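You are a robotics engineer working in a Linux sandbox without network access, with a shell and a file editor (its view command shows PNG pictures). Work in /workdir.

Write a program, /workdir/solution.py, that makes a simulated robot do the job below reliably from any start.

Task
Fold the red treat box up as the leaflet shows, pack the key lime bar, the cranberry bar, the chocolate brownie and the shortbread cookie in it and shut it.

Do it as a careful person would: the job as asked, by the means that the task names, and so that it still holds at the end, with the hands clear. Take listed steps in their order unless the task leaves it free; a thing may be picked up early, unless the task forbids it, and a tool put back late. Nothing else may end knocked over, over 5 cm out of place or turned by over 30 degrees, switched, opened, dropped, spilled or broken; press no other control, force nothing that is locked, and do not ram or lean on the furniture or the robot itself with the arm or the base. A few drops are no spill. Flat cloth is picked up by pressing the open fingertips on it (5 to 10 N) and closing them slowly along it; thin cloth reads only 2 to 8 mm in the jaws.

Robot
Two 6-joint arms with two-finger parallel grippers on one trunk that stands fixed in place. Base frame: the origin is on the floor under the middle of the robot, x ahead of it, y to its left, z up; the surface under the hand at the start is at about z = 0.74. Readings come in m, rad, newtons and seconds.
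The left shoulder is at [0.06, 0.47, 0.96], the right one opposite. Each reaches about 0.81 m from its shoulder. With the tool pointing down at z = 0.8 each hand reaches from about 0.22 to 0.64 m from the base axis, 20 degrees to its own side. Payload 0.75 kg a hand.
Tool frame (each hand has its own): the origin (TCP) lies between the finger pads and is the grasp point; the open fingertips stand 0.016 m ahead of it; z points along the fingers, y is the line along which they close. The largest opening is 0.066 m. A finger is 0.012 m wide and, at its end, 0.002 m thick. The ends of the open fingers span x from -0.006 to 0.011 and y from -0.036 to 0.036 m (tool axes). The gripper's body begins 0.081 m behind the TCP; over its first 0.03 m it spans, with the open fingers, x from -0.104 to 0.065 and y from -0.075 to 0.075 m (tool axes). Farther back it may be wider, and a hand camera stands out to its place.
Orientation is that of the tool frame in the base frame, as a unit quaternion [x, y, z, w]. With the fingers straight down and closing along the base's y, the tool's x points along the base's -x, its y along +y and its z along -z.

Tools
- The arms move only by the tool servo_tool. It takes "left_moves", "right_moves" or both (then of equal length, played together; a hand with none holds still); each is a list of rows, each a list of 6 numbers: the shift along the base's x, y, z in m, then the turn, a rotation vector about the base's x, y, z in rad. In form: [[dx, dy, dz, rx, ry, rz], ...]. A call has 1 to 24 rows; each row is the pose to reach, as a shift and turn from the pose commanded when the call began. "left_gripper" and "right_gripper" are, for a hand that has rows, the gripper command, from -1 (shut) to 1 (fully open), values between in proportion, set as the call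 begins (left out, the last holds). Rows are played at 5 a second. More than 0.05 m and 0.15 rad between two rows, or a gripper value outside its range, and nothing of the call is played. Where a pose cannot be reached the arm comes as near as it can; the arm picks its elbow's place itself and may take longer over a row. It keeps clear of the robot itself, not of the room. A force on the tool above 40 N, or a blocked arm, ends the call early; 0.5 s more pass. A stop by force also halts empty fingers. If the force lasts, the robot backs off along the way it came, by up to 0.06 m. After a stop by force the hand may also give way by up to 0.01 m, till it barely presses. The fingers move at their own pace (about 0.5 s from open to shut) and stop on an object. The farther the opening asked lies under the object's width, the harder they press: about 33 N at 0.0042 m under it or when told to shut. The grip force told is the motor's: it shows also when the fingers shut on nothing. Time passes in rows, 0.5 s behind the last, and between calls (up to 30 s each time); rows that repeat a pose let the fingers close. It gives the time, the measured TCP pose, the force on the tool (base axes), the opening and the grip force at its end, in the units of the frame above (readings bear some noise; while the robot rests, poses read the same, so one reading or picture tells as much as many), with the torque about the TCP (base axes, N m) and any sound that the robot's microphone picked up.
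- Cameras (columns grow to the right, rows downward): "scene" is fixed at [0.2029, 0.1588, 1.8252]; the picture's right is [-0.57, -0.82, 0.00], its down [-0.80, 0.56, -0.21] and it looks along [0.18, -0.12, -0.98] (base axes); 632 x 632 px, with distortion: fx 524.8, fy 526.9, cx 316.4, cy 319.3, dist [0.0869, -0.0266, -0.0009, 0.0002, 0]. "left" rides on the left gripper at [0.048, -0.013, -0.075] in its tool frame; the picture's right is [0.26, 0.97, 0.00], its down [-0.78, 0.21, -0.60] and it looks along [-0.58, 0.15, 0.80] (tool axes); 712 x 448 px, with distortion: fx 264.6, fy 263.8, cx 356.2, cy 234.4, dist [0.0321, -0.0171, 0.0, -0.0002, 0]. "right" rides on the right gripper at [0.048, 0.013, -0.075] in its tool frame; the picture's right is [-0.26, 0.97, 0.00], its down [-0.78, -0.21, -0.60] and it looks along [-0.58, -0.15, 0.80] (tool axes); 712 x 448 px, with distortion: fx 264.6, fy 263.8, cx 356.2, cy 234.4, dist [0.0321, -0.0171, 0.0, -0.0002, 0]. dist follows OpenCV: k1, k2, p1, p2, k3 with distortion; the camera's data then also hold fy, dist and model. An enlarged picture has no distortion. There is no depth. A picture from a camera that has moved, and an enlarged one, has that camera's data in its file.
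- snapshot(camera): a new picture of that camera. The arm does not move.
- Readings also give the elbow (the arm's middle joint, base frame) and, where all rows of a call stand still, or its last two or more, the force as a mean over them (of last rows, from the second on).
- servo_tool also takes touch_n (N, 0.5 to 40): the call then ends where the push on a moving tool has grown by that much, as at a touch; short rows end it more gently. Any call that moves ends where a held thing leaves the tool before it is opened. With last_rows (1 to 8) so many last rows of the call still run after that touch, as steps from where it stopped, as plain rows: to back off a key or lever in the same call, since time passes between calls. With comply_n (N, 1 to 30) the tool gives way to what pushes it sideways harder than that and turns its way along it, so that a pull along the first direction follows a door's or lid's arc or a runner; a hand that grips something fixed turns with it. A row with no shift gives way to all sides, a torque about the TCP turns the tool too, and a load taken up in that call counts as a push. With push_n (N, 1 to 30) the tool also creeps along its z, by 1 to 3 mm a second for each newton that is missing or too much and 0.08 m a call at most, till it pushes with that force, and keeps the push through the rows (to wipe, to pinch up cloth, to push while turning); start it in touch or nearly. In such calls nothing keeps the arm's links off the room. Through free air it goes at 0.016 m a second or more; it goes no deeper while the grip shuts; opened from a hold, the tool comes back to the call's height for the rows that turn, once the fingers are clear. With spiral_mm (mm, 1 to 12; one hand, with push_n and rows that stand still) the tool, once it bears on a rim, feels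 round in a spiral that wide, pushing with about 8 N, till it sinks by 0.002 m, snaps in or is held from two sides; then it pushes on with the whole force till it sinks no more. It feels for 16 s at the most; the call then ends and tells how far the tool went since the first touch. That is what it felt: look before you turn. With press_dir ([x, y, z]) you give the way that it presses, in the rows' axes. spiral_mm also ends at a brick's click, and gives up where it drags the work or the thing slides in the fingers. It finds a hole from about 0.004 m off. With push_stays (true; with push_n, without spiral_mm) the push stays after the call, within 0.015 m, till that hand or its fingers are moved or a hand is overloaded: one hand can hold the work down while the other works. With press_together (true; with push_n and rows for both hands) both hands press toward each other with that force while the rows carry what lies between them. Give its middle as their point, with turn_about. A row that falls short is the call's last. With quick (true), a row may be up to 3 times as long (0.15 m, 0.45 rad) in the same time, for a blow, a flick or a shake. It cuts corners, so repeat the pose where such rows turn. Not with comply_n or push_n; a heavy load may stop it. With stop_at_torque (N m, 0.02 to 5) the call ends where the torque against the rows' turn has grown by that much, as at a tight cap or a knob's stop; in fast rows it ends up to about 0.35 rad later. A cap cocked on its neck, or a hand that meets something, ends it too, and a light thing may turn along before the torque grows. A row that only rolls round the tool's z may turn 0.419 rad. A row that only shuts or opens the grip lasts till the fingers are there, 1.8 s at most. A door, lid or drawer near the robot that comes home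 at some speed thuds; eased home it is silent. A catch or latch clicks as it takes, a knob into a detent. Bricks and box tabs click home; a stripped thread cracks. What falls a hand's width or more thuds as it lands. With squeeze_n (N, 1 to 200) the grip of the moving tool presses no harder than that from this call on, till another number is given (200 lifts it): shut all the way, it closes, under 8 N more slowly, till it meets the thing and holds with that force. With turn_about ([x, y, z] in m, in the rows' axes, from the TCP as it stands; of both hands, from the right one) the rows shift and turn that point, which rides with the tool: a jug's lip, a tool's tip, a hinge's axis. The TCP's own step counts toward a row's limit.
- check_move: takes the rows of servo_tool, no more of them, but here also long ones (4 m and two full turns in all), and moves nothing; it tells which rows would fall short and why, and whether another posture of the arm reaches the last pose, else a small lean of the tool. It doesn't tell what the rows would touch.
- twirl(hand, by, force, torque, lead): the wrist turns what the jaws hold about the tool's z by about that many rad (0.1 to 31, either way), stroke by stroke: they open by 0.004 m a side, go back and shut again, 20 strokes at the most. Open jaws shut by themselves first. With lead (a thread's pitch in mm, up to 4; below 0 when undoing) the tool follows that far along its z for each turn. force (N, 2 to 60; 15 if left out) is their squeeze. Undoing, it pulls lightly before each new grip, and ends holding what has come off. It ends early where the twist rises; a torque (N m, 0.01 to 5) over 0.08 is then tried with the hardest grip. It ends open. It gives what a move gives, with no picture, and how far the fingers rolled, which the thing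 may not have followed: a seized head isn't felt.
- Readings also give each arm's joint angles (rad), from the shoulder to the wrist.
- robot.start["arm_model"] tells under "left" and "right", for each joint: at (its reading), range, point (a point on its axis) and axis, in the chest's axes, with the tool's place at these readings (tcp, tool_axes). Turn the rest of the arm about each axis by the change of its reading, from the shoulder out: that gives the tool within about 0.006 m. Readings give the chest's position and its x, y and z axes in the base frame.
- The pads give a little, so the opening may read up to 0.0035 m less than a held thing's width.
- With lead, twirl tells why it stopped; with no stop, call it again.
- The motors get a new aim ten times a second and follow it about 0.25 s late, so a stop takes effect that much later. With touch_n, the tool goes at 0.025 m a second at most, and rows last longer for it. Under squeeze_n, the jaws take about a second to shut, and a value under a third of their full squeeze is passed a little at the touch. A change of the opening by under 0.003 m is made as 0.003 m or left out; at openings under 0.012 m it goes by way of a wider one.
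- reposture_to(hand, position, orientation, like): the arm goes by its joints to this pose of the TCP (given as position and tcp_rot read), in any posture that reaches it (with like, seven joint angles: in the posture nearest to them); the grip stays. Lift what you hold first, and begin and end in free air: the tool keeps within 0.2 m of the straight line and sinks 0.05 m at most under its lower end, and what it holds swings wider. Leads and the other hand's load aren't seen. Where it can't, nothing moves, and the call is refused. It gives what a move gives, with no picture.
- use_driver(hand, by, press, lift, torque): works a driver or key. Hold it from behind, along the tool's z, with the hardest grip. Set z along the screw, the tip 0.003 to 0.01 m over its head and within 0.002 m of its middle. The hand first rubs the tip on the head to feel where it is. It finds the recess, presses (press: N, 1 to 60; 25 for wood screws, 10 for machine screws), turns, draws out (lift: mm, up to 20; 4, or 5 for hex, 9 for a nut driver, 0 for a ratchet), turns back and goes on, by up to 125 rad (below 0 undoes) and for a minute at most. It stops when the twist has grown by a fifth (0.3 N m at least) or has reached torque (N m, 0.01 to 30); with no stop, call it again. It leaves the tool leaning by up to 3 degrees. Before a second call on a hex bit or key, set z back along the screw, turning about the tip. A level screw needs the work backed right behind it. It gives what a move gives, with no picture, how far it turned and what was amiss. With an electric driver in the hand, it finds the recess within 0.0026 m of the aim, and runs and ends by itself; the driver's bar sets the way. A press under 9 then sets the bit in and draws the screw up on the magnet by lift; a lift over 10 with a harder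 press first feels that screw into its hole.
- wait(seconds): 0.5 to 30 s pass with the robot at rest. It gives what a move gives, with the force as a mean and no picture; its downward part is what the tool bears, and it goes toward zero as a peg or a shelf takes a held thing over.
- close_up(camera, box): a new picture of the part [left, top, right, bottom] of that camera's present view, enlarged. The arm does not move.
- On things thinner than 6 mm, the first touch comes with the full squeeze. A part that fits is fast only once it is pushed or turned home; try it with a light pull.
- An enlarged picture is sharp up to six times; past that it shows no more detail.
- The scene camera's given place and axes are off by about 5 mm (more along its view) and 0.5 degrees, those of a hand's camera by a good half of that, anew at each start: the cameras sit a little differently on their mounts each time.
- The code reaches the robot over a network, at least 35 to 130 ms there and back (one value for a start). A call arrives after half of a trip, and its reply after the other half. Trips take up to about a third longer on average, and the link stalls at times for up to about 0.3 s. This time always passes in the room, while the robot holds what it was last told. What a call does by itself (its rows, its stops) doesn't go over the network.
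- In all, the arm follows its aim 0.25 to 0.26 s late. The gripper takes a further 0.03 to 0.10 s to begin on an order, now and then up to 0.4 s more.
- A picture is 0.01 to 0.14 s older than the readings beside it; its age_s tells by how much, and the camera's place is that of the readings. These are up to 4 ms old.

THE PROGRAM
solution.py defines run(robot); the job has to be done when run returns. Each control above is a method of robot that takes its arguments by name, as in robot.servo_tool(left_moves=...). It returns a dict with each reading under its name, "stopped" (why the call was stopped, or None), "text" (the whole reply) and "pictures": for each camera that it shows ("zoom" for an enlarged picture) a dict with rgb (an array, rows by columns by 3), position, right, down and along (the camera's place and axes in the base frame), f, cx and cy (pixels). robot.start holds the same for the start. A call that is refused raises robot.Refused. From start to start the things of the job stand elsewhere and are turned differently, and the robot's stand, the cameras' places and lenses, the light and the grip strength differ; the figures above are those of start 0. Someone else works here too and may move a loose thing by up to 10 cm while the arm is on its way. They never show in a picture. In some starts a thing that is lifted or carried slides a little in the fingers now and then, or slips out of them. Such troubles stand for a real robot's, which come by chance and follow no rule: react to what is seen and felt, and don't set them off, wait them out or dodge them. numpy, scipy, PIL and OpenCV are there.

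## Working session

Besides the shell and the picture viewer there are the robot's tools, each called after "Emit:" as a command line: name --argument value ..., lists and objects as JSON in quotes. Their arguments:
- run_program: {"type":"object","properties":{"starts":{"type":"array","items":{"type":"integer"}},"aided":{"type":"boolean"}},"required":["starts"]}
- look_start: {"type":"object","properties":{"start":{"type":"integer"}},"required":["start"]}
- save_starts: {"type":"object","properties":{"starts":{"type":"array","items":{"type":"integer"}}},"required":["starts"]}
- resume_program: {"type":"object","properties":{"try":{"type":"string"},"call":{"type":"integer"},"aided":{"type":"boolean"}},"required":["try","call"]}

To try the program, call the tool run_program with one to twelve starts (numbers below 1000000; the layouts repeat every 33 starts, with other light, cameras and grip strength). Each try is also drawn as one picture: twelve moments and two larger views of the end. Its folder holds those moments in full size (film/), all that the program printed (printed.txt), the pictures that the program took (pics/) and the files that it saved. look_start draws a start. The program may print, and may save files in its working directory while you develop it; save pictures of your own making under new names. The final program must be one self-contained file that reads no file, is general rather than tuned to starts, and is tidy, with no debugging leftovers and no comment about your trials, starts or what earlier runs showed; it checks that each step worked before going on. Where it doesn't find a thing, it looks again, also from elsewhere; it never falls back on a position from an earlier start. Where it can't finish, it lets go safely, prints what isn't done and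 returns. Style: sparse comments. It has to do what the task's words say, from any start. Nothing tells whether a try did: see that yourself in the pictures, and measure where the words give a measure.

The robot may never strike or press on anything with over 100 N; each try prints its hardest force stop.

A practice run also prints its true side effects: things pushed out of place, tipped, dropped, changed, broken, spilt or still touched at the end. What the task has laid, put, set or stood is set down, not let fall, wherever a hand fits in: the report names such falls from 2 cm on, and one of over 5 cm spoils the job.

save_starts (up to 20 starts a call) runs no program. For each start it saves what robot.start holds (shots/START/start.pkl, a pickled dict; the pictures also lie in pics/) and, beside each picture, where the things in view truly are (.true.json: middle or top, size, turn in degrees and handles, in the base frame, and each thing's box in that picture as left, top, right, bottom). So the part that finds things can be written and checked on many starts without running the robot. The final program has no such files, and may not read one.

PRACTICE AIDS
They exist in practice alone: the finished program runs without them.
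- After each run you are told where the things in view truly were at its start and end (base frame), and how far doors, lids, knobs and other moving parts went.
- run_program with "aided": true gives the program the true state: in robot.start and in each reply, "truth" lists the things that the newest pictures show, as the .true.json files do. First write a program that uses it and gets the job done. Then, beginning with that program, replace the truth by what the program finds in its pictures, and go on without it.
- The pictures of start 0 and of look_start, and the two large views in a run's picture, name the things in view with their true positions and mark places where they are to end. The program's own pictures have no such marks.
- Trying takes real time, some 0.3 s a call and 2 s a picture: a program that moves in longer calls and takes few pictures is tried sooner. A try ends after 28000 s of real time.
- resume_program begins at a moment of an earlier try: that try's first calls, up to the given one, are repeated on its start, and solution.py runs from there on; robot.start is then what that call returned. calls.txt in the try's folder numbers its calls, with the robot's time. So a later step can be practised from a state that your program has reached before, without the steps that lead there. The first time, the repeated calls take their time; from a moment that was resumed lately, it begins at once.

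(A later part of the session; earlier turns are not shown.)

```bash
cd /workdir; cat lib/b_see.py
```

```text
# ---------------------------------------------------------------- the box and its pictures

TABLE, CARD = 0.74, 0.003
SIDES = {1: "near", -1: "far"}


def panel_table():
    """Name: parent, outward direction and distance of the crease, and outline on the flat blank (mm)."""
    def whole(half):
        return half + [(-x, y) for x, y in half[::-1]]

    panels = {
        "floor": (None, (0, 0), 0, whole([(86.5, -81.5), (86.5, 81.5)])),
        "front": ("floor", (0, -1), 81.5, whole([(86.5, -81.5), (86.5, -129.6)])),
        "top": ("front", (0, -1), 129.6, whole([(83.5, -129.6), (83.1, -136.4)])),
        "inner": ("top", (0, -1), 136.4, whole([(83.1, -136.4), (80.3, -181.3), (65.8, -181.3), (62.4, -184.4),
                                               (32.4, -184.4), (29.3, -181.3)])),
        "back": ("floor", (0, 1), 81.5, whole([(86.1, 81.5), (86.1, 129.5)])),
        "lid": ("back", (0, 1), 129.5, whole([(82.6, 129.5), (82.6, 282.7)])),
        "flap": ("lid", (0, 1), 282.7, whole([(76.6, 282.7), (64.8, 321.3)]))}
    for s, side in SIDES.items():
        for name, parent, way, crease, outline in (
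                ("side", "floor", (s, 0), 86.5, [(86.5, -78.1), (133.7, -78.1), (133.7, 78.1), (86.5, 78.1)]),
                ("front ear", side + " side", (0, -1), 78.1,
                 [(89.5, -78.1), (131.7, -78.1), (131.7, -117.5), (121.6, -137.1), (89.5, -137.1)]),
                ("back ear", side + " side", (0, 1), 78.1,
                 [(89.5, 78.1), (131.9, 78.1), (131.9, 112.3), (121.7, 132.7), (89.5, 132.7)]),
                ("wing", "lid", (s, 0), 81.9, [(82.6, 135.6), (89.5, 137.3), (97, 142), (105.6, 151.3), (113.5, 163.3),
                                               (121.3, 179), (121.3, 259), (82.6, 275.3)])):
            panels[f"{side} {name}"] = (parent, way, crease, [(s * x, y) for x, y in outline])
    return {name: (parent, np.array([*way, 0.0]), crease / 1000, np.array(outline) / 1000)
            for name, (parent, way, crease, outline) in panels.items()}


PANELS = panel_table()
NAMES = list(PANELS)


def label_map():
    labels = np.full((2400, 1200), -1, np.int16)
    for i, (_, _, _, outline) in enumerate(PANELS.values()):
        cv2.fillPoly(labels, [np.round((outline + [0.15, 0.25]) * 4000).astype(np.int32)], i)
    return labels


def edge_samples():
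    """Points on the panels' edges, the edges' directions, and the panels' numbers."""
    rows = []
    for i, (_, _, _, outline) in enumerate(PANELS.values()):
        for a, b in zip(outline, np.roll(outline, 1, 0)):
            length = np.linalg.norm(b - a)
            for part in np.arange(0.003, length - 0.0025, 0.004) / length:
                rows += [[*(a + (b - a) * part), z, *unit(b - a), 0, i] for z in (0, CARD)]
    rows = np.array(rows)
    return rows[:, :3], rows[:, 3:6], rows[:, 6].astype(int)


LABELS = label_map()
EDGE_POINTS, EDGE_WAYS, EDGE_PANELS = edge_samples()


class Box:
    """Place of the floor's middle, its axes (x to the near side, y to the lid) and the creases' angles."""

    def __init__(self, p, R, angles=None):
        self.p, self.R, self.angles = np.array(p, float), R, dict.fromkeys(NAMES, 0.0) | (angles or {})

    @property
    def yaw(self):
        return np.arctan2(self.R[1, 0], self.R[0, 0]) % (2 * np.pi)

    def at(self, x, y, z=0):
        return self.p + self.R @ [x, y, z] / 1000

    def way(self, x, y, z=0):
        return self.R @ np.array([x, y, z], float)

    def local(self, p):
        return (p - self.p) @ self.R * 1000

    def folded(self, angles):
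        return Box(self.p, self.R, self.angles | angles)

    def frames(self):
        """For each panel: its turn and shift from the flat blank, and its crease's axis and a point on it."""
        frames = {"floor": (self.R, self.p, None, None)}
        for name, (parent, way, crease, _) in list(PANELS.items())[1:]:
            R, t = frames[parent][:2]
            axis, pivot = cross(way, UP), way * crease + UP * CARD / 2
            turn = rot(axis * np.radians(self.angles[name]))
            frames[name] = (R @ turn, t + R @ (pivot - turn @ pivot), R @ axis, t + R @ pivot)
        return frames

    def hits(self, origin, rays):
        """For each ray, the number of the first panel that it meets (or -1), and how many ray lengths away."""
        first, reach = np.full(len(rays), -1), np.full(len(rays), np.inf)
        for i, (R, t, _, _) in enumerate(self.frames().values()):
            start, ways = (origin - t) @ R, rays @ R
            for z in (0, CARD / 2, CARD):
                s = (z - start[2]) / (ways[:, 2] + 1e-12)
                cell = np.clip(np.round((start[:2] + s[:, None] * ways[:, :2] + [0.15, 0.25]) * 4000), 0, [1199, 2399])
                met = (LABELS[cell[:, 1].astype(int), cell[:, 0].astype(int)] == i) & (s > 0) & (s < reach)
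                first[met], reach[met] = i, s[met]
        return first, reach


def redness(rgb):
    """About 0.75 on the red card, and about 0.1 on wood and on all that is grey."""
    logs = np.log(rgb + 6.0)
    return logs[..., 0] - 1.5 * logs[..., 1] + 0.5 * logs[..., 2]


class View:
    """A picture and its camera."""

    def __init__(self, picture):
        self.picture = picture
        self.R = orthonormal(np.column_stack([picture[k] for k in ("right", "down", "along")]))
        self.p = np.array(picture["position"], float)
        self.rgb = cv2.GaussianBlur(picture["rgb"].astype(np.float32), (0, 0), 0.8)

    def project(self, points):
        """Pixels of points; far outside the picture for those behind the camera."""
        local, lens = (np.asarray(points) - self.p) @ self.R, self.picture
        x, y = np.moveaxis(local[..., :2] / np.maximum(local[..., 2:], 1e-4), -1, 0)
        k1, k2, p1, p2 = lens.get("dist", [0] * 4)[:4]
        r2 = np.minimum(x * x + y * y, 2.8 if lens["f"] < 400 else 1.2)
        gain = 1 + k1 * r2 + k2 * r2 * r2
        x, y = x * gain + 2 * p1 * x * y + p2 * (r2 + 2 * x * x), y * gain + p1 * (r2 + 2 * y * y) + 2 * p2 * x * y
        pixels = np.stack([lens["f"] * x + lens["cx"], lens.get("fy", lens["f"]) * y + lens["cy"]], -1)
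        return np.where(local[..., 2:] > 0.01, np.clip(pixels, -9999, 9999), -9999)

    def shows(self, pixels, margin=3):
        return np.all((pixels > margin) & (pixels < np.array(self.rgb.shape[1::-1]) - margin - 1), -1)

    def colours(self, pixels):
        return cv2.remap(self.rgb, *np.moveaxis(pixels.astype(np.float32), -1, 0), cv2.INTER_LINEAR)

    def outline_misfit(self, box, reach):
        """Points of the box's silhouette with their outward normals, panels, pixels a metre,
        and how many pixels farther out the picture shows the edge (nan where it shows none)."""
        frames = list(box.frames().values())
        R, t = (np.array([f[k] for f in frames])[EDGE_PANELS] for k in (0, 1))
        points, ways = np.einsum("nij,nj->ni", R, EDGE_POINTS) + t, np.einsum("nij,nj->ni", R, EDGE_WAYS)
        keep = self.shows(self.project(points))
        points, ways, panels = points[keep], ways[keep], EDGE_PANELS[keep]
        rays = points - self.p
        normals = np.cross(rays, ways)
        normals /= np.linalg.norm(normals, axis=1)[:, None] + 1e-12
        wide = np.maximum(np.linalg.norm(rays, axis=1)[:, None] * 4 / self.picture["f"], 0.004)
        free = box.hits(self.p, np.vstack([rays + normals * by for by in (0.0005, wide, -0.0005, -wide)]))[0] < 0
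        free = free.reshape(2, 2, -1).all(1)
        keep = free[0] != free[1]
        points, ways, panels, normals = (a[keep] for a in (points, ways, panels, normals * (free[0] * 2 - 1)[:, None]))
        if not len(points):
            return points, normals, panels, np.zeros(0), np.zeros(0)
        pixels = self.project(points)
        across = (self.project(points + ways * 1e-4) - pixels)[:, ::-1] * [-1, 1]
        across /= np.linalg.norm(across, axis=1)[:, None] + 1e-12
        gains = ((self.project(points + normals * 1e-4) - pixels) * across).sum(1) * 1e4
        across, gains = across * np.sign(gains)[:, None], abs(gains)
        steps = np.arange(-reach - 3, reach + 3.1, 0.5)
        line = pixels[:, None] + steps[:, None] * across[:, None]
        colours = self.colours(line)
        red, signal = redness(colours), colours[..., 0] - 1.35 * colours[..., 1]
        warm = np.log((colours[..., 0] + 6) / (colours[..., 2] + 6)) > 0.25
        backed = warm | (colours.mean(-1) > 90)
        valid = (red[:, :-12] > 0.45) & (red[:, 12:] < 0.4) & (backed & self.shows(line))[:, 12:]
        score = np.where(valid, signal[:, 4:-8] - signal[:, 8:-4], 0) * np.exp(-0.5 * (steps[6:-6] / reach) ** 2)
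        best, rows = score.argmax(1), np.arange(len(points))
        near = best[:, None] + 6 + np.arange(-4, 5)
        slopes = np.maximum(signal[rows[:, None], near - 1] - signal[rows[:, None], near + 1], 0) ** 2 + 1e-9
        misfit = (slopes * steps[near]).sum(1) / slopes.sum(1)
        return points, normals, panels, gains, np.where(score[rows, best] > 4, misfit, np.nan)


def robust_step(J, misfit, prior, behind, scale):
    """Least squares that heeds outliers less and less; gives the step, its information and the inliers."""
    step = np.zeros(len(prior))
    for width in scale * np.array([3, 2, 1.4, 1, 1, 1]):
        weights = 1 / (1 + ((misfit - J @ step) / width) ** 2) ** 2 / scale ** 2
        information = J.T @ (J * weights[:, None]) + np.diag(prior ** -2.0)
        step = np.linalg.solve(information, J.T @ (weights * misfit) + behind / prior ** 2)
    return step, information, abs(misfit - J @ step) < 1.5 * scale


def fit_view(view, box, reaches=(36, 28, 20, 12, 6, 4, 3, 3)):
    """Moves the view's camera till the box's outline fits. Gives the fit's information and its inliers."""
    information, inliers = np.zeros((6, 6)), np.zeros(0)
    for reach in reaches:
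        points, normals, _, gains, misfit = view.outline_misfit(box, reach)
        found = np.isfinite(misfit)
        J = -np.hstack([normals, np.cross(points - view.p, normals)])[found] * gains[found, None]
        step, information, inliers = robust_step(J, misfit[found], np.repeat([0.004, 0.03], 3), 0, max(0.6, reach / 5))
        view.p, view.R = view.p + step[:3], rot(step[3:]) @ view.R
    return information, int(inliers.sum())


def top_view(view, z, xs, ys):
    """The picture as seen from straight above on the plane z, and where that is within the picture."""
    pixels = view.project(np.stack(np.broadcast_arrays(xs[:, None], ys[None, :], z), -1))
    return view.colours(pixels), view.shows(pixels)


def find_blank(views):
    """The flat blank that best matches the red in these views, and the share of it that was seen."""
    cell, span = 0.005, 68
    xs, ys = np.arange(-0.1, 1.0, cell), np.arange(-0.7, 0.8, cell)
    votes = np.zeros((len(xs), len(ys)), np.float32)
    for view in views:
        colours, seen = top_view(view, TABLE + CARD, xs, ys)
        wood = np.log((colours[..., 0] + 6) / (colours[..., 2] + 6)) > 0.4
        votes += np.where(redness(colours) > 0.42, 1, -1.0 * wood) * seen
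    votes = np.clip(votes, -1, 1)
    offsets = np.stack(np.meshgrid(*[np.arange(-span, span + 1) * cell] * 2, indexing="ij"), -1)
    best = (-np.inf, None)
    for yaw in np.radians(np.arange(90, 270, 2)):
        R = rot(UP * yaw)
        cells = np.clip((offsets @ R[:2, :2] + [0.15, 0.25]) * 4000, 0, [1199, 2399]).astype(int)
        shape = (LABELS[cells[..., 1], cells[..., 0]] >= 0).astype(np.float32)
        rim = cv2.dilate(shape, np.ones((7, 7))) - shape
        scores = cv2.matchTemplate(votes, shape, cv2.TM_CCORR) - cv2.matchTemplate(np.maximum(votes, 0), rim, cv2.TM_CCORR)
        i, j = np.unravel_index(scores.argmax(), scores.shape)
        if scores[i, j] / shape.sum() > best[0]:
            best = (scores[i, j] / shape.sum(), Box([xs[i + span], ys[j + span], TABLE], R))
    return best[1], best[0]


def fit_box(views, box, creases=(), shift=0.01, turn=0.08, bend=15, reaches=(16, 10, 6, 4, 3, 3)):
    """The box moved on the table, and with these creases bent, so that its outline fits the views.
    Also gives the spread of x, y, yaw and the angles, and the number of inliers."""
    prior, moved = np.array([shift, shift, turn] + [bend] * len(creases), float), np.zeros(3 + len(creases))
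    for reach in reaches:
        frames, rows, misfits = box.frames(), [], []
        for view in views:
            points, normals, panels, gains, misfit = view.outline_misfit(box, reach)
            columns = [normals[:, 0], normals[:, 1], np.cross(points - box.p, normals)[:, 2]]
            for name in creases:
                axis, pivot = frames[name][2:]
                columns.append(np.cross(points - pivot, normals) @ axis * np.radians(carried(name)[panels]))
            found = np.isfinite(misfit)
            rows.append((np.array(columns) * gains).T[found])
            misfits.append(misfit[found])
        step, information, inliers = robust_step(np.vstack(rows), np.concatenate(misfits), prior, -moved,
                                                 max(1.0, reach / 4))
        moved += step
        box = Box(box.p + [*step[:2], 0], rot(UP * step[2]) @ box.R,
                  box.angles | {name: box.angles[name] + by for name, by in zip(creases, step[3:])})
    return box, np.sqrt(np.diag(np.linalg.inv(information))), int(inliers.sum())


def carried(crease):
    """For each panel, 1 if it moves with this crease."""
    def hangs_on(name):
        return name is not None and (name == crease or hangs_on(PANELS[name][0]))

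    return np.array([float(hangs_on(name)) for name in NAMES])
```

```bash
cd /workdir; cat lib/c_cal.py lib/dev.py exp/e10.py
```

```text
# ---------------------------------------------------------------- the job

def leaning(arm, p, tilt, aside=0, roll=0):
    """Tool axes at p, tilted away from the shoulder and to the left, then rolled (degrees)."""
    out = unit((p - arm.shoulder) * [1, 1, 0])
    left = cross(UP, out)
    z = unit(out * np.tan(np.radians(tilt)) + left * np.tan(np.radians(aside)) - UP)
    return rot(-z * np.radians(roll)) @ frame(z, left)


class Job:
    def __init__(self, robot):
        self.body = Body(robot)
        self.scene = View(robot.start["pictures"]["scene"])
        self.scene_turn, self.scene_shift = np.eye(3), np.zeros(3)
        self.box = None

    def view(self, camera, part=None):
        """A new picture, with its camera where it truly is."""
        view = View(self.body.look(camera, part))
        if camera == "scene":
            view.p, view.R = view.p + self.scene_shift, self.scene_turn @ view.R
        else:
            arm = self.body[camera]
            view.p, view.R = arm.camera(arm.read)
        return view

    def rest_angles(self, hand):
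        arm = self.body[hand]
        p = np.array([0.33, 0.38 if hand == "left" else -0.38, 0.98])
        return arm.solve(Pose(p, leaning(arm, p, 0, roll=0)))

    def go(self, hand, q):
        self.body.play({hand: self.body.swing(hand, q)})

    def survey(self):
        for hand in HANDS[::-1]:
            self.body.anchor(hand, self.rest_angles(hand))
        self.scene = self.view("scene")
        box, share = find_blank([self.scene])
        if share < 0.5:
            raise Trouble("the flat box was not found")
        self.box = fit_box([self.scene], box, reaches=(6, 4, 3, 3))[0]
        view = self.locate(reaches=(8, 5, 3, 3))[0]
        p, R = view.p, view.R
        fit_view(view, self.box, (5, 3, 3, 3))
        self.scene_shift, self.scene_turn = view.p - p, view.R @ R.T

    def calibrate(self, hand):
        """Finds the arm's errors from pictures of the flat box."""
        arm, sightings = self.body[hand], []
        turn = 1 if hand == "left" else -1
        for along, height, tilt, aside, roll in (
                (60, 0.2, 0, 0, 0), (60, 0.12, 25, 20, -40), (20, 0.16, 15, -25, -85), (40, 0.1, 35, 0, -15),
                (0, 0.13, 20, 25, 45), (30, 0.17, 10, 0, 90), (60, 0.1, 0, -20, 30), (0, 0.2, 30, 0, 140),
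                (-30, 0.09, 30, 0, 0)):
            target = self.box.at(0, 40 - turn * along)
            for extra in range(0, 30, 5):
                R = leaning(arm, target, tilt + extra, turn * aside, turn * roll)
                sight = R @ unit([-0.2, 0, 1])
                p = target + sight * height / sight[2]
                q = arm.solve(Pose(np.minimum(p, [0.46, 1, 2]), R))
                if q is not None and q[4] > 0.25:
                    break
            else:
                continue
            self.go(hand, q)
            view = self.view(hand)
            information, count = fit_view(view, self.box, (36, 28, 20, 12, 6, 4, 3, 3)[min(len(sightings), 2):])
            if count > 60:
                sightings.append((arm.read, view.p, view.R, np.linalg.inv(information)))
                misfits = arm.calibrate(sightings)
            DBG(hand, view, self.box, count, q)
        self.go(hand, self.rest_angles(hand))
        print(hand, misfits.round(1), np.degrees(arm.offsets).round(1), (arm.shift*1000).round(1), (arm.mount_error*1000).round(1))

    def locate(self, **options):
        """Finds the box anew in the scene camera's picture."""
        corners = self.scene.project([self.box.at(x, y) for x in (-170, 170) for y in (-220, 350)])
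        view = self.view("scene", np.clip(np.r_[corners.min(0), corners.max(0)], 0, 631))
        self.box, spread, count = fit_box([view], self.box, **options)
        return view, spread, count


# ---- dev only
import pickle, sys
np.set_printoptions(precision=4, suppress=True, linewidth=200)
LOG = []
class Spy:
    def __init__(s, robot):
        s.robot = robot; s.start = robot.start; s.Refused = robot.Refused; s.n = 0; s.off = np.zeros(3); s.truth = robot.start.get('truth')
        LOG.append(('start', {}, robot.start))
    def __getattr__(s, name):
        def call(**kw):
            r = getattr(s.robot, name)(**kw); s.n += 1
            if r.get('truth'): s.truth = r['truth']
            LOG.append((name, kw, r)); return r
        return call
def save(): pickle.dump(LOG, open('log.pkl', 'wb'))
def short(n): return ''.join(w[0].upper()+w[1:2] for w in n.replace('red treat box','').split())
def angles(spy):
    return ' '.join(f"{short(t['name'])}={t['now']:.0f}" for t in spy.truth or [] if 'now' in t and abs(t['now']) > 0.9) + ' box ' + ' '.join(f"{t['centre']} {t['yaw']} tilt {t['tilt']}" for t in spy.truth or [] if t['name'] == 'red treat box')
def pix(pic, P):
    q = (np.asarray(P) - pic['position']) @ np.array([pic['right'], pic['down'], pic['along']]).T
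    return np.array([pic['f'] * q[0] / q[2] + pic['cx'], pic['f'] * q[1] / q[2] + pic['cy']])
def zoom(b, P, size=0.3):
    sc = b.robot.start['pictures']['scene']; c = pix(sc, P); w = sc['f'] * size / 2 / np.linalg.norm(P - sc['position'])
    return b.look('scene', [c[0]-w, c[1]-w, c[0]+w, c[1]+w])
def err(b, h): return f"{h[0]}err {((b[h].actual().p - b[h].goal().p) * 1000).round(1)} F {b[h].felt}"
def lean(arm, p, tilt, y):
    out = unit((p - arm.shoulder) * [1, 1, 0]); t = np.radians(tilt)
    return frame(out * np.sin(t) - UP * np.cos(t), y)
sd = lambda a: np.sin(np.radians(a)); cd = lambda a: np.cos(np.radians(a))
NPIC = [0]
def overlay(view, box, name=None):
    o = view.picture['rgb'].copy(); P, N, K, G, M = view.outline_misfit(box, 3)
    for u, m in zip(view.project(P), M): cv2.circle(o, (int(u[0]+.5), int(u[1]+.5)), 0, (0,255,0) if abs(m) < 1.2 else (0,255,255))
    NPIC[0] += 1; cv2.imwrite(name or f'ov{NPIC[0]:02d}.png', o[..., ::-1])
def DBG(*a): pass

import os
def _get(o): return {k: v for k, v in o.__dict__.items() if k not in ('robot',)}
def checkpoint(j, name):
    spy = j.body.robot; d = dict(job={k: v for k, v in j.__dict__.items() if k != 'body'}, arms={h: _get(a) for h, a in j.body.arms.items()}, n=spy.n, off=spy.off)
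    d['job'] = {k: (('Box', v.__dict__) if isinstance(v, Box) else ('View', v.__dict__) if isinstance(v, View) else ('raw', v)) for k, v in d['job'].items()}
    pickle.dump(d, open(f'ck_{name}.pkl', 'wb')); print(f'[ck {name}: call {spy.n}]')
def restore(robot, run, name):
    d = pickle.load(open(f'/workdir/runs/{run}/ck_{name}.pkl', 'rb')); spy = Spy(robot); spy.n = d['n']; spy.off = d['off']
    j = Job.__new__(Job)
    for k, (kind, v) in d['job'].items():
        if kind != 'raw': o = globals()[kind].__new__(globals()[kind]); o.__dict__.update(v); v = o
        setattr(j, k, v)
    j.body = b = Body.__new__(Body); b.robot = spy; b.arms = {}; b.reply = None
    for h, v in d['arms'].items(): a = b.arms[h] = Arm.__new__(Arm); a.__dict__.update(v)
    return j
TRUE = {'near side':'right side','far side':'left side','near front ear':'right front ear','far front ear':'left front ear','near back ear':'right back ear','far back ear':'left back ear','front':'front wall','top':'wall top','inner':'inner wall','back':'back wall','lid':'lid','flap':'lid flap','near wing':'right lid wing','far wing':'left lid wing'}
def ang(j, n): return ([t['now'] for t in j.body.robot.truth if t['name'] == 'red treat box ' + TRUE[n]] + [np.nan])[0]
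def zm(j, x=0, y=0, size=0.33, z=0):
    P = j.box.at(x, y, z); c = j.scene.project(P); w = j.scene.picture['f'] * size / 2 / np.linalg.norm(P - j.scene.p)
    return j.view('scene', np.clip([c[0]-w, c[1]-w, c[0]+w, c[1]+w], 0, 631))
def loc(j, h, f=0): a = j.body[h].actual(); return j.box.local(a.p + f*a.R[:,1]*j.body[h].opening/2).round(1)
def felt(j, h): return f'F{(j.body[h].felt @ j.box.R).round(0)} P{(j.body[h].push() @ j.box.R).round(0)}'
def tr(j):
    out = ' '.join(f"{n}={ang(j,n):.0f}" for n in TRUE if abs(ang(j,n)) > 0.9)
    for t in j.body.robot.truth or []:
        if t['name'] == 'red treat box': out += f" box {j.box.local(np.array(t['centre']) + j.body.robot.off).round(0)} {(t['yaw'] - np.degrees(j.box.yaw) + 180) % 360 - 180:.1f} tilt {t['tilt']}"
    return out
def setoff(j):
    spy = j.body.robot
    for t in spy.truth or []:
        if t['name'] == 'red treat box': spy.off = j.box.p - t['centre']
def run(robot):
    j = restore(robot, '017_start18', 'moved'); b = j.body; L, Rt = b['left'], b['right']
    try:
        for S, A in ((12,6), (12,0)):
            B, D = j.box.at, j.box.way
            R0 = frame(D(0.045, sd(20), -cd(20)), D(-1, 0, 0)); at = B(-73.5, -40, 2.7)
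            def P(a, w, F=(0,0,0), up=0):
                R = rot(D(0,1,0)*np.radians(a)) @ R0
                return Pose(at + UP*up/1000 + R[:,1]*w/2, R, F)
            b.play({'left': b.swing('left', L.solve(P(0, .066, up=40)))}, dict(left=0.066))
            b.move(left=[P(0,.066,up=8), (P(0,.066), 0.003), P(0,.066,-UP*16)]); zm(j,-60); print('-- S', S, loc(j,'left',-1), loc(j,'left',1), felt(j,'left'))
            b.play({}, dict(left=0), squeeze_n=S); b.take(b.robot.wait(seconds=0.5))
            print(L.opening, b.reply['left_grip_force'], loc(j,'left',-1), loc(j,'left',1), felt(j,'left'), tr(j))
            at = B(*loc(j,'left',-1))
            for a in (5,10,15,20,25,30,35):
                b.move(left=[(P(a, L.opening, D(A,0,-20)), 0.003)]); print(a, L.opening, b.reply['left_grip_force'], loc(j,'left',-1), loc(j,'left',1), felt(j,'left'), ang(j,'far side'))
                if L.opening < 0.04: break
            zm(j,-60); print(tr(j)); here = L.actual()
            b.move(left=[here]); b.play({}, dict(left=0.066)); b.move(left=[here.shifted(UP*0.02), P(0,.066,up=60)]); j.locate(reaches=(30,16,8,4,3), creases=['far side']); print(tr(j), j.box.angles['far side'])
            if ang(j,'far side') > 5: break
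    finally: save()
```

View /workdir/start0/pics/000_scene.png

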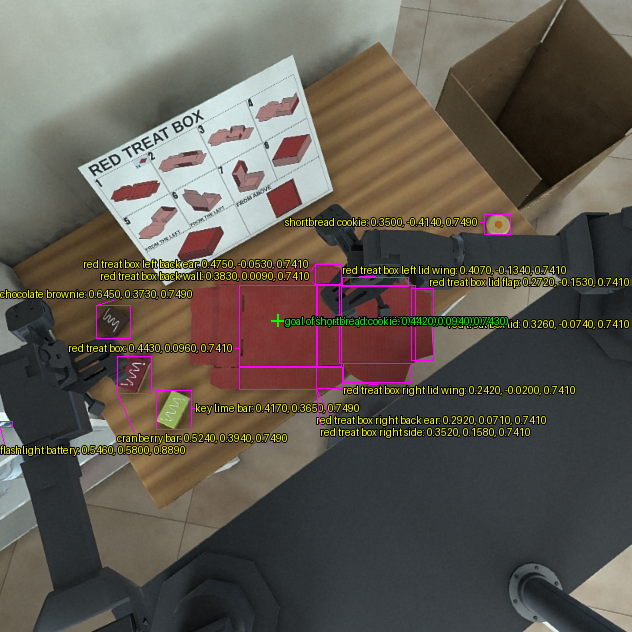

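```bash
cd /workdir; ls view pics tools runs; cat shots/0/pics/*scene.true.json | head -c 6000; nproc; free -g
```

```text
pics:

runs:
002_start0
003_start0
004_start13
005_start1
005_start13
005_start5
006_start13
007_start13
008_start13
009_start13
010_start13
011_start13
012_start13
013_start13
014_start13
015_start18
015_start2
016_start18
017_start18
018_start18
019_start18
020_start18

tools:
ctl.py
ctl2.py
ctl3.py
dry.py
fing.py
fit0.py
kin0.py
kin1.py
mont.py
ortho0.py
ortho1.py
summ.py
t_scene.py
tips.py

view:
a.png
f00.png
f01.png
f02.png
f03.png
f04.png
f05.png
f06.png
f07.png
f08.png
f09.png
f10.png
f11.png
f12.png
f13.png
f14.png
f15.png
f16.png
f17.png
f18.png
f19.png
f20.png
f21.png
f22.png
f23.png
f24.png
f25.png
f26.png
f27.png
f28.png
f29.png
f30.png
f31.png
f32.png
f33.png
f34.png
f35.png
f36.png
f37.png
f38.png
f39.png
f40.png
f41.png
f42.png
f43.png
f44.png
f45.png
f46.png
f47.png
f48.png
f49.png
f50.png
f51.png
f52.png
f53.png
f54.png
f55.png
f56.png
f57.png
f58.png
f59.png
o.png
ortho.png
p.png
starts0.png
starts1.png
{"time_s": 0.0, "things": [{"name": "red treat box", "centre": [0.443, 0.096, 0.741], "size": [0.173, 0.163, 0.003], "yaw": 146.0, "tilt": 0, "foot_top_z": [0.74, 0.743], "box": [239, 285, 317, 367]}, {"name": "key lime bar", "centre": [0.417, 0.365, 0.749], "size": [0.066, 0.04, 0.019], "yaw": 121.0, "tilt": 0, "foot_top_z": [0.74, 0.759], "box": [156, 390, 191, 429]}, {"name": "red treat box inside", "top": [0.442, 0.094, 0.743], "size": [0.146, 0.126], "yaw": 146.0}, {"name": "cranberry bar", "centre": [0.524, 0.394, 0.749], "size": [0.066, 0.04, 0.019], "yaw": 125.0, "tilt": 0, "foot_top_z": [0.74, 0.759], "box": [117, 356, 151, 393]}, {"name": "chocolate brownie", "centre": [0.645, 0.373, 0.749], "size": [0.048, 0.048, 0.019],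 "yaw": 21.0, "tilt": 0, "foot_top_z": [0.74, 0.759], "box": [96, 305, 130, 338]}, {"name": "shortbread cookie", "centre": [0.35, -0.414, 0.749], "size": [0.05, 0.05, 0.018], "yaw": 43.0, "tilt": 0, "foot_top_z": [0.74, 0.758], "box": [484, 214, 510, 234]}, {"name": "flashlight battery", "centre": [0.546, 0.58, 0.889], "size": [0.033, 0.033, 0.058], "yaw": -90.0, "tilt": 0, "foot_top_z": [0.86, 0.918], "box": [-3, 421, 12, 427]}, {"name": "red treat box lid", "centre": [0.326, -0.074, 0.741], "moves": "turns", "axis": [-0.82, 0.57, 0.0], "pivot": [0.37, -0.011, 0.741], "now": -0.0, "shut_open": [90.0, 0.0], "box": [339, 285, 415, 363]}, {"name": "red treat box back wall", "centre": [0.383, 0.009, 0.741], "moves": "turns", "axis": [-0.82, 0.57, 0.0], "pivot": [0.397, 0.028, 0.741], "now": -0.0, "shut_open": [90.0, 0.0], "box": [316, 285, 341, 366]}, {"name": "red treat box right lid wing", "centre": [0.242, -0.02, 0.741], "handles": [[0.224, -0.021, 0.741]], "moves": "turns", "axis": [0.57, 0.82, 0.0], "pivot": [0.259, -0.028, 0.741], "now": 0.0, "shut_open": [90.0, 0.0], "box": [343, 363, 411, 382]}, {"name": "red treat box left lid wing", "centre": [0.407, -0.134, 0.741], "handles": [[0.412, -0.15, 0.741]], "moves": "turns", "axis": [-0.57, -0.82, 0.0], "pivot": [0.394, -0.121, 0.741], "now": 0.0, "shut_open": [90.0, 0.0], "box": [342, 277, 408, 286]}, {"name": "red treat box right back ear", "centre": [0.292, 0.071, 0.741], "handles": [[0.284, 0.052, 0.741]], "moves": "turns", "axis": [-0.82, 0.57, 0.0], "pivot": [0.307, 0.094, 0.741], "now": 0.0, "shut_open": [90.0, 0.0], "box": [316, 367, 342, 388]}, {"name": "red treat box left back ear", "centre": [0.475, -0.053, 0.741], "handles": [[0.455, -0.065, 0.741]], "moves": "turns", "axis": [-0.82, 0.57, 0.0], "pivot": [0.491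, -0.032, 0.741], "now": 0.0, "shut_open": [90.0, 0.0], "box": [315, 264, 341, 284]}, {"name": "red treat box lid flap", "centre": [0.272, -0.153, 0.741], "handles": [[0.265, -0.164, 0.741]], "moves": "turns", "axis": [-0.82, 0.57, 0.0], "pivot": [0.283, -0.137, 0.741], "now": 0.0, "shut_open": [90.0, 0.0], "box": [411, 288, 433, 360]}, {"name": "flashlight battery", "centre": [0.545, 0.661, 0.889], "size": [0.033, 0.033, 0.058], "yaw": -90.0, "tilt": 0, "foot_top_z": [0.86, 0.918]}, {"name": "red treat box right side", "centre": [0.352, 0.158, 0.741], "moves": "turns", "axis": [0.57, 0.82, 0.0], "pivot": [0.372, 0.145, 0.741], "now": 0.0, "shut_open": [90.0, 0.0], "box": [239, 366, 316, 389]}]}2
               total        used        free      shared  buff/cache   available
Mem:               3           0           3           0           0           3
Swap:              0           0           0
```

```bash
cd /workdir; ls runs/002_start0 runs/002_start0/pics | head -50; cat tools/mont.py; ls -lt view | head -20
```

```text
runs/002_start0:
calls.txt
film
film.png
pics
printed.txt
solution.py

runs/002_start0/pics:
000_left.json
000_left.png
000_right.json
000_right.png
000_scene.json
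000_scene.png
001_zoom.json
001_zoom.png
002_zoom.json
002_zoom.png
003_zoom.json
003_zoom.png
004_zoom.json
004_zoom.png
005_zoom.json
005_zoom.png
006_zoom.json
006_zoom.png
007_zoom.json
007_zoom.png
008_zoom.json
008_zoom.png
009_zoom.json
009_zoom.png
import sys
from PIL import Image, ImageDraw
# mont.py out cols scale files...
out,cols,sc=sys.argv[1],int(sys.argv[2]),float(sys.argv[3]); fs=sys.argv[4:]
ims=[Image.open(f).convert('RGB') for f in fs]
ims=[i.resize((int(i.width*sc),int(i.height*sc)),Image.LANCZOS) for i in ims]
w=max(i.width for i in ims); h=max(i.height for i in ims)
W=Image.new('RGB',(w*cols,h*((len(ims)+cols-1)//cols)))
for k,i in enumerate(ims):
    ImageDraw.Draw(i).text((3,3),fs[k].split('/')[-1][:-4],fill='yellow'); W.paste(i,(w*(k%cols),h*(k//cols)))
W.save(out)
total 33944
-rw-r--r-- 1 agent agent  925255 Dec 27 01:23 p.png
-rw-r--r-- 1 agent agent  598645 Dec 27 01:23 o.png
-rw-r--r-- 1 agent agent  831691 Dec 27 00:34 a.png
-rw-r--r-- 1 agent agent  407879 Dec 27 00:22 f59.png
-rw-r--r-- 1 agent agent  446921 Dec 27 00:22 f58.png
-rw-r--r-- 1 agent agent  373715 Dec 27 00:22 f57.png
-rw-r--r-- 1 agent agent  350455 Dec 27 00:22 f56.png
-rw-r--r-- 1 agent agent  385003 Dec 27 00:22 f55.png
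-rw-r--r-- 1 agent agent  346126 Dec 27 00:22 f54.png
-rw-r--r-- 1 agent agent  404050 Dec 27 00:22 f53.png
-rw-r--r-- 1 agent agent  364268 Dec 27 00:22 f52.png
-rw-r--r-- 1 agent agent  409229 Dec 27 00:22 f51.png
-rw-r--r-- 1 agent agent  437972 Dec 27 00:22 f50.png
-rw-r--r-- 1 agent agent  377867 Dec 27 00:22 f49.png
-rw-r--r-- 1 agent agent  399616 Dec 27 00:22 f48.png
-rw-r--r-- 1 agent agent  389288 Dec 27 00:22 f47.png
-rw-r--r-- 1 agent agent  386976 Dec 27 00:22 f46.png
-rw-r--r-- 1 agent agent  361659 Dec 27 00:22 f45.png
-rw-r--r-- 1 agent agent  412944 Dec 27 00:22 f44.png
```

```bash
cd /workdir; python3 tools/mont.py view/p.png 3 0.7 runs/002_start0/pics/00[1-9]_zoom.png; python3 -c "
from PIL import Image
print(Image.open('view/p.png').size)"
```

```text
(1326, 1326)
```

View /workdir/view/p.png

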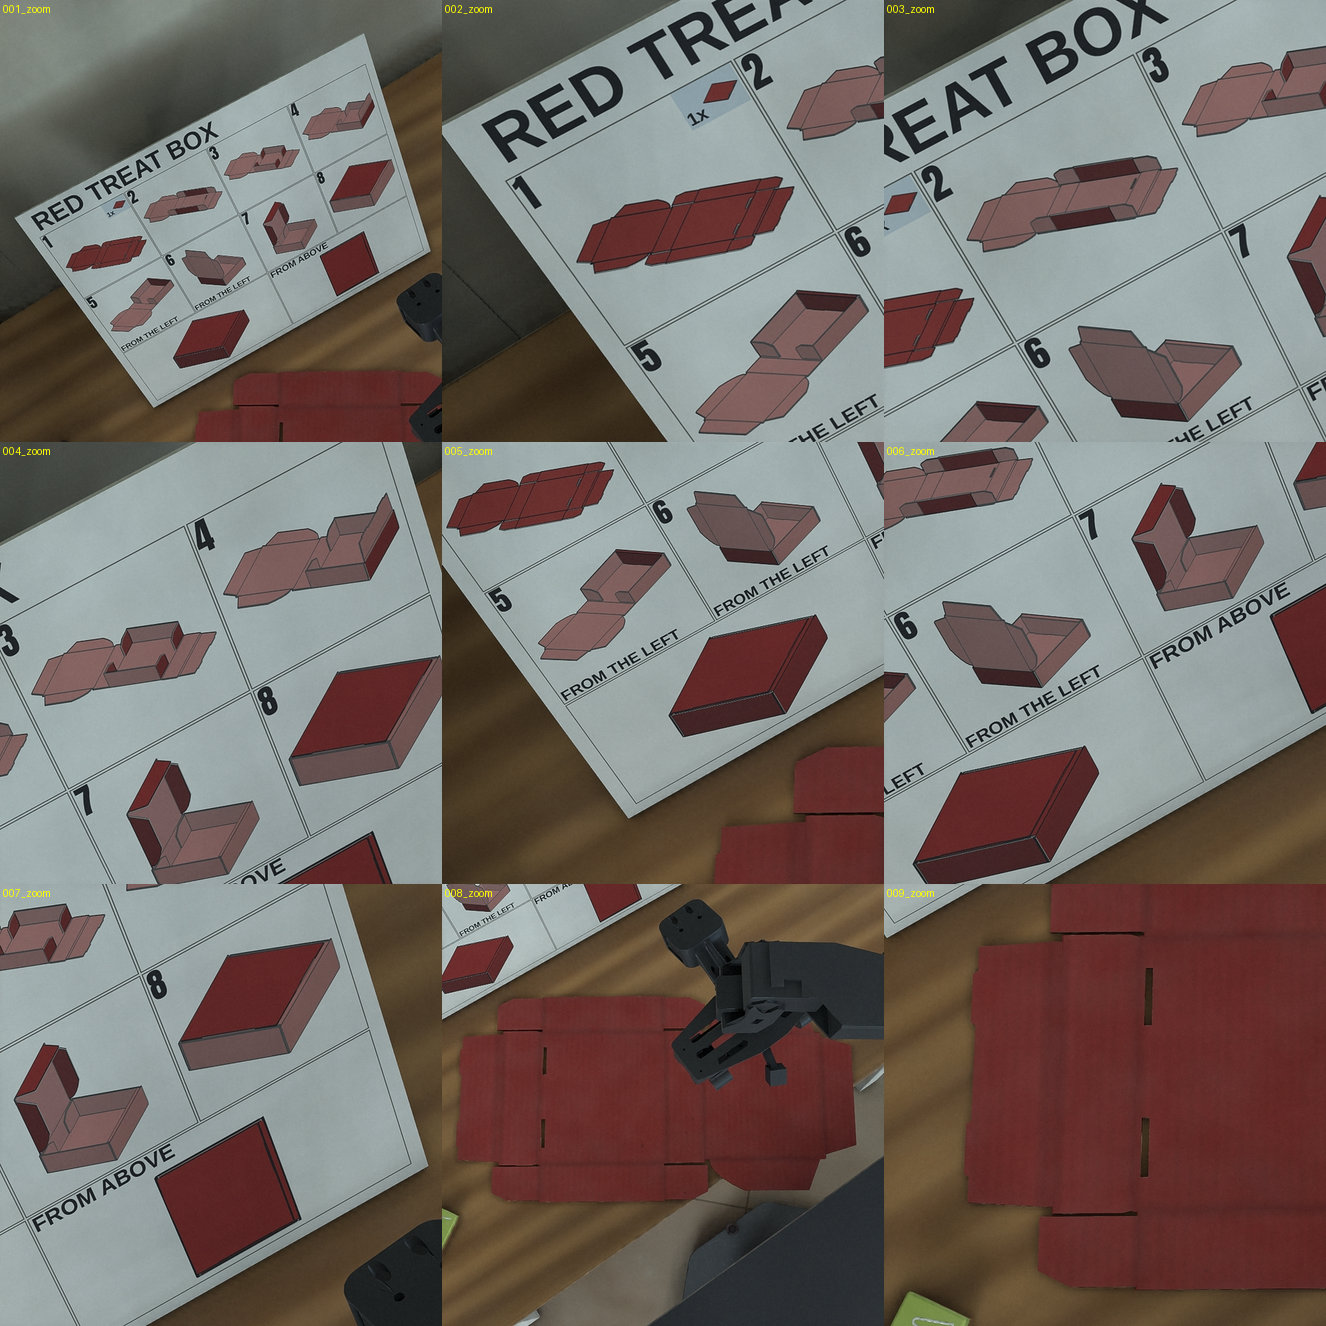

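```bash
cd /workdir; cat tools/ortho1.py tools/dry.py; cat exp/e5.py exp/e8.py
```

```text
import sys; sys.path.insert(0,'tools'); sys.path.insert(0,'lib')
import pickle,cv2,numpy as np
from fit0 import project,campose
tiles=[]
for s in map(int,sys.argv[1:]):
    pic=pickle.load(open(f'shots/{s}/start.pkl','rb'))['pictures']['scene']; R,p=campose(pic)
    xs=np.arange(0.85,0.1,-0.003); ys=np.arange(0.62,-0.55,-0.003)
    X,Y=np.meshgrid(xs,ys,indexing='ij'); P=np.c_[X.ravel(),Y.ravel(),np.full(X.size,0.74)]
    uv=project(pic,R,p,P).reshape(*X.shape,2).astype('f4'); o=cv2.remap(pic['rgb'],uv[...,0],uv[...,1],cv2.INTER_AREA)
    for x in (0.3,0.4,0.5,0.6,0.7):
        for y in np.arange(-0.5,0.61,0.1): cv2.circle(o,(int((0.62-y)/0.003),int((0.85-x)/0.003)),1,(0,255,255) if abs(y)>0.01 else (0,255,0),-1)
    cv2.putText(o,str(s),(3,16),0,0.6,(255,255,0),2); tiles.append(o)
while len(tiles)%4: tiles.append(tiles[0]*0)
cv2.imwrite('view/o.png',np.vstack([np.hstack(tiles[i:i+4]) for i in range(0,len(tiles),4)])[...,::-1])
# kinematic dry run of solution.py on a saved start: catches bugs and reach errors
import sys,pickle,json,os,numpy as np
src=open('solution.py').read(); G={}; exec(compile(src,'solution.py','exec'),G)
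from scipy.spatial.transform import Rotation as Rot
s=int(sys.argv[1]); st=pickle.load(open(f'shots/{s}/start.pkl','rb'))
th={}
for c in ('scene','left','right'):
    for t in json.load(open(f'shots/{s}/pics/000_{c}.true.json'))['things']: th.setdefault(t['name'],t)
st['truth']=list(th.values())
class Fake:
    Refused=RuntimeError
    def __init__(s):
        s.start=st; s.r={k:v for k,v in st.items()}; s.r['pictures']={}; s.arms={h:G['Arm'](h,st) for h in ('left','right')}; s.cmd={h:a.measured for h,a in s.arms.items()}; s.q={h:a.read for h,a in s.arms.items()}
    def put(s,h,p,R,near):
        a=s.arms[h]; a.range=a.range+[-.05,.05]; q=a.solve(G['Pose'](p+R@G['TIP'],R),near); a.range=a.range-[-.05,.05]
        if q is None: print('DRY: unreachable command',h,p); return
        s.cmd[h]=(p,R); s.q[h]=q; s.r[h+'_position']=list(p); s.r[h+'_tcp_rot']=list(Rot.from_matrix(R).as_quat()); s.r[h+'_joint angles']=list(np.insert(q,2,0))
    def reposture_to(s,hand,position,orientation,like=None):
        s.put(hand,np.array(position),Rot.from_quat(orientation).as_matrix(),np.delete(like,2)); s.r['clock']+=2; return dict(s.r)
    def servo_tool(s,**k):
        for h in s.arms:
            if h+'_moves' in k:
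                p,R=s.cmd[h]; last=np.zeros(6)
                for row in np.array(k[h+'_moves']):
                    if np.linalg.norm(row[:3]-last[:3])>0.05 or np.linalg.norm(G['rotvec'](G['rot'](row[3:])@G['rot'](last[3:]).T))>0.15: print('DRY: row too long',h,row-last)
                    last=row; s.put(h,p+row[:3],G['rot'](row[3:])@R,s.q[h])
                n=len(k[h+'_moves'])
            if h+'_gripper' in k: s.r[h+'_gripper_width']=(k[h+'_gripper']+1)*0.033
        s.r['clock']+=n*0.2+0.6; return dict(s.r)
    def wait(s,seconds): return dict(s.r)
    def snapshot(s,camera): return dict(pictures={camera:st['pictures'][camera]},truth=st['truth'])
    def close_up(s,camera,box): return dict(pictures={'zoom':st['pictures'][camera]},truth=st['truth'])
os.chdir('/tmp'); f=Fake(); G['run'](f); print('DRY done',round(f.r['clock']))
def run(robot):
    c = Ctx(robot); b = c.b; B, D = c.B, c.D
    try:
        p = B(-10,45,3); hold = Pose(p, lean(b['right'], p, 45, [-0.8,0.6,0]))
        b.anchor('right', b['right'].solve(hold.shifted(UP*0.08)))
        Rl = frame(D(-sd(40),0,-cd(40)), D(-1,0,0))
        def P(x, z, F=(0,0,0)): return Pose(B(x,-40,z) + Rl[:,1]*0.033, Rl, F)
        def arc(a, r): return P(86.5+r*cd(a), 1.5+r*sd(a))
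        A = lambda: c.ang('right side')
        def go(a0, a1, r=38): b.move(left=[(arc(k,r),0.008) for k in np.linspace(a0,a1,abs(a1-a0)//8+2)[1:]])
        b.anchor('left', b['left'].solve(P(150,50)))
        b.move(right=[hold.shifted(UP*0.01),(hold,0.004), hold.pressing(-UP*22)], grip=dict(left=0.066,right=0))
        c.zoom(60)
        b.move(left=[P(150,-14), (P(124,-14),0.008)])
        go(-15,143); m = A(); go(143,60); print('quick', m, A())
        for t in (2,4,8,16,30):
            go(60,143); m = A(); c.spy.wait(seconds=t); m2 = A(); f = b['left'].felt; go(143,60); print('dwell', t, m, m2, A(), f)
        go(60,155); m = A(); c.spy.wait(seconds=10); m2 = A(); f = b['left'].felt; c.zoom(40); go(155,60); print('limit', m, m2, A(), f)
        c.spy.wait(seconds=30)
        print(c.all())
        b.move(left=[P(115,65), P(60,65), P(60,40)])
        for x, z in ((100,38),(115,25),(122,8)):
            b.move(left=[(P(x,z),0.008)]); m = A(); f = b['left'].felt; b.move(left=[(P(60,40),0.012)]); print('reverse', m, A(), f)
        c.zoom(40)
    finally: save()
def run(robot):
    spy = Spy(robot); j = Job(spy); b = j.body
    try:
        j.survey(); setoff(j); print(j.scene_shift, rotvec(j.scene_turn))
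        for h in HANDS: j.calibrate(h)
        checkpoint(j, 'cal')
        L = b['left']; p = j.box.at(0, 0, 3); R = leaning(L, p, 10); P = Pose(p, R)
        b.move(grip=dict(left=0)); j.go('left', L.solve(P.shifted(UP*0.04)))
        b.move(left=[P.shifted(UP*0.008), (P, 0.003), P.pressing(-UP*8)]); print('touch', loc(j,'left'), felt(j,'left'))
        for V in (0, 6, 12, 24):
            Q = P.pressing(-UP*V) if V else P.shifted(UP*0.01); b.move(left=[Q])
            for d in (1, -1):
                b.move(left=[(Q.shifted(j.box.way(0, 0.03+0.03*d)), 0.008)]); zm(j, size=0.2); print(V, d, loc(j,'left'), felt(j,'left'), tr(j))
    finally: save()
```

```bash
cd /workdir; python3 tools/ortho1.py 0 1 2 3 4 5 6 7 8 9 10 11 12 13 14 15 16 17 18 19
```

```text
(no output)
```

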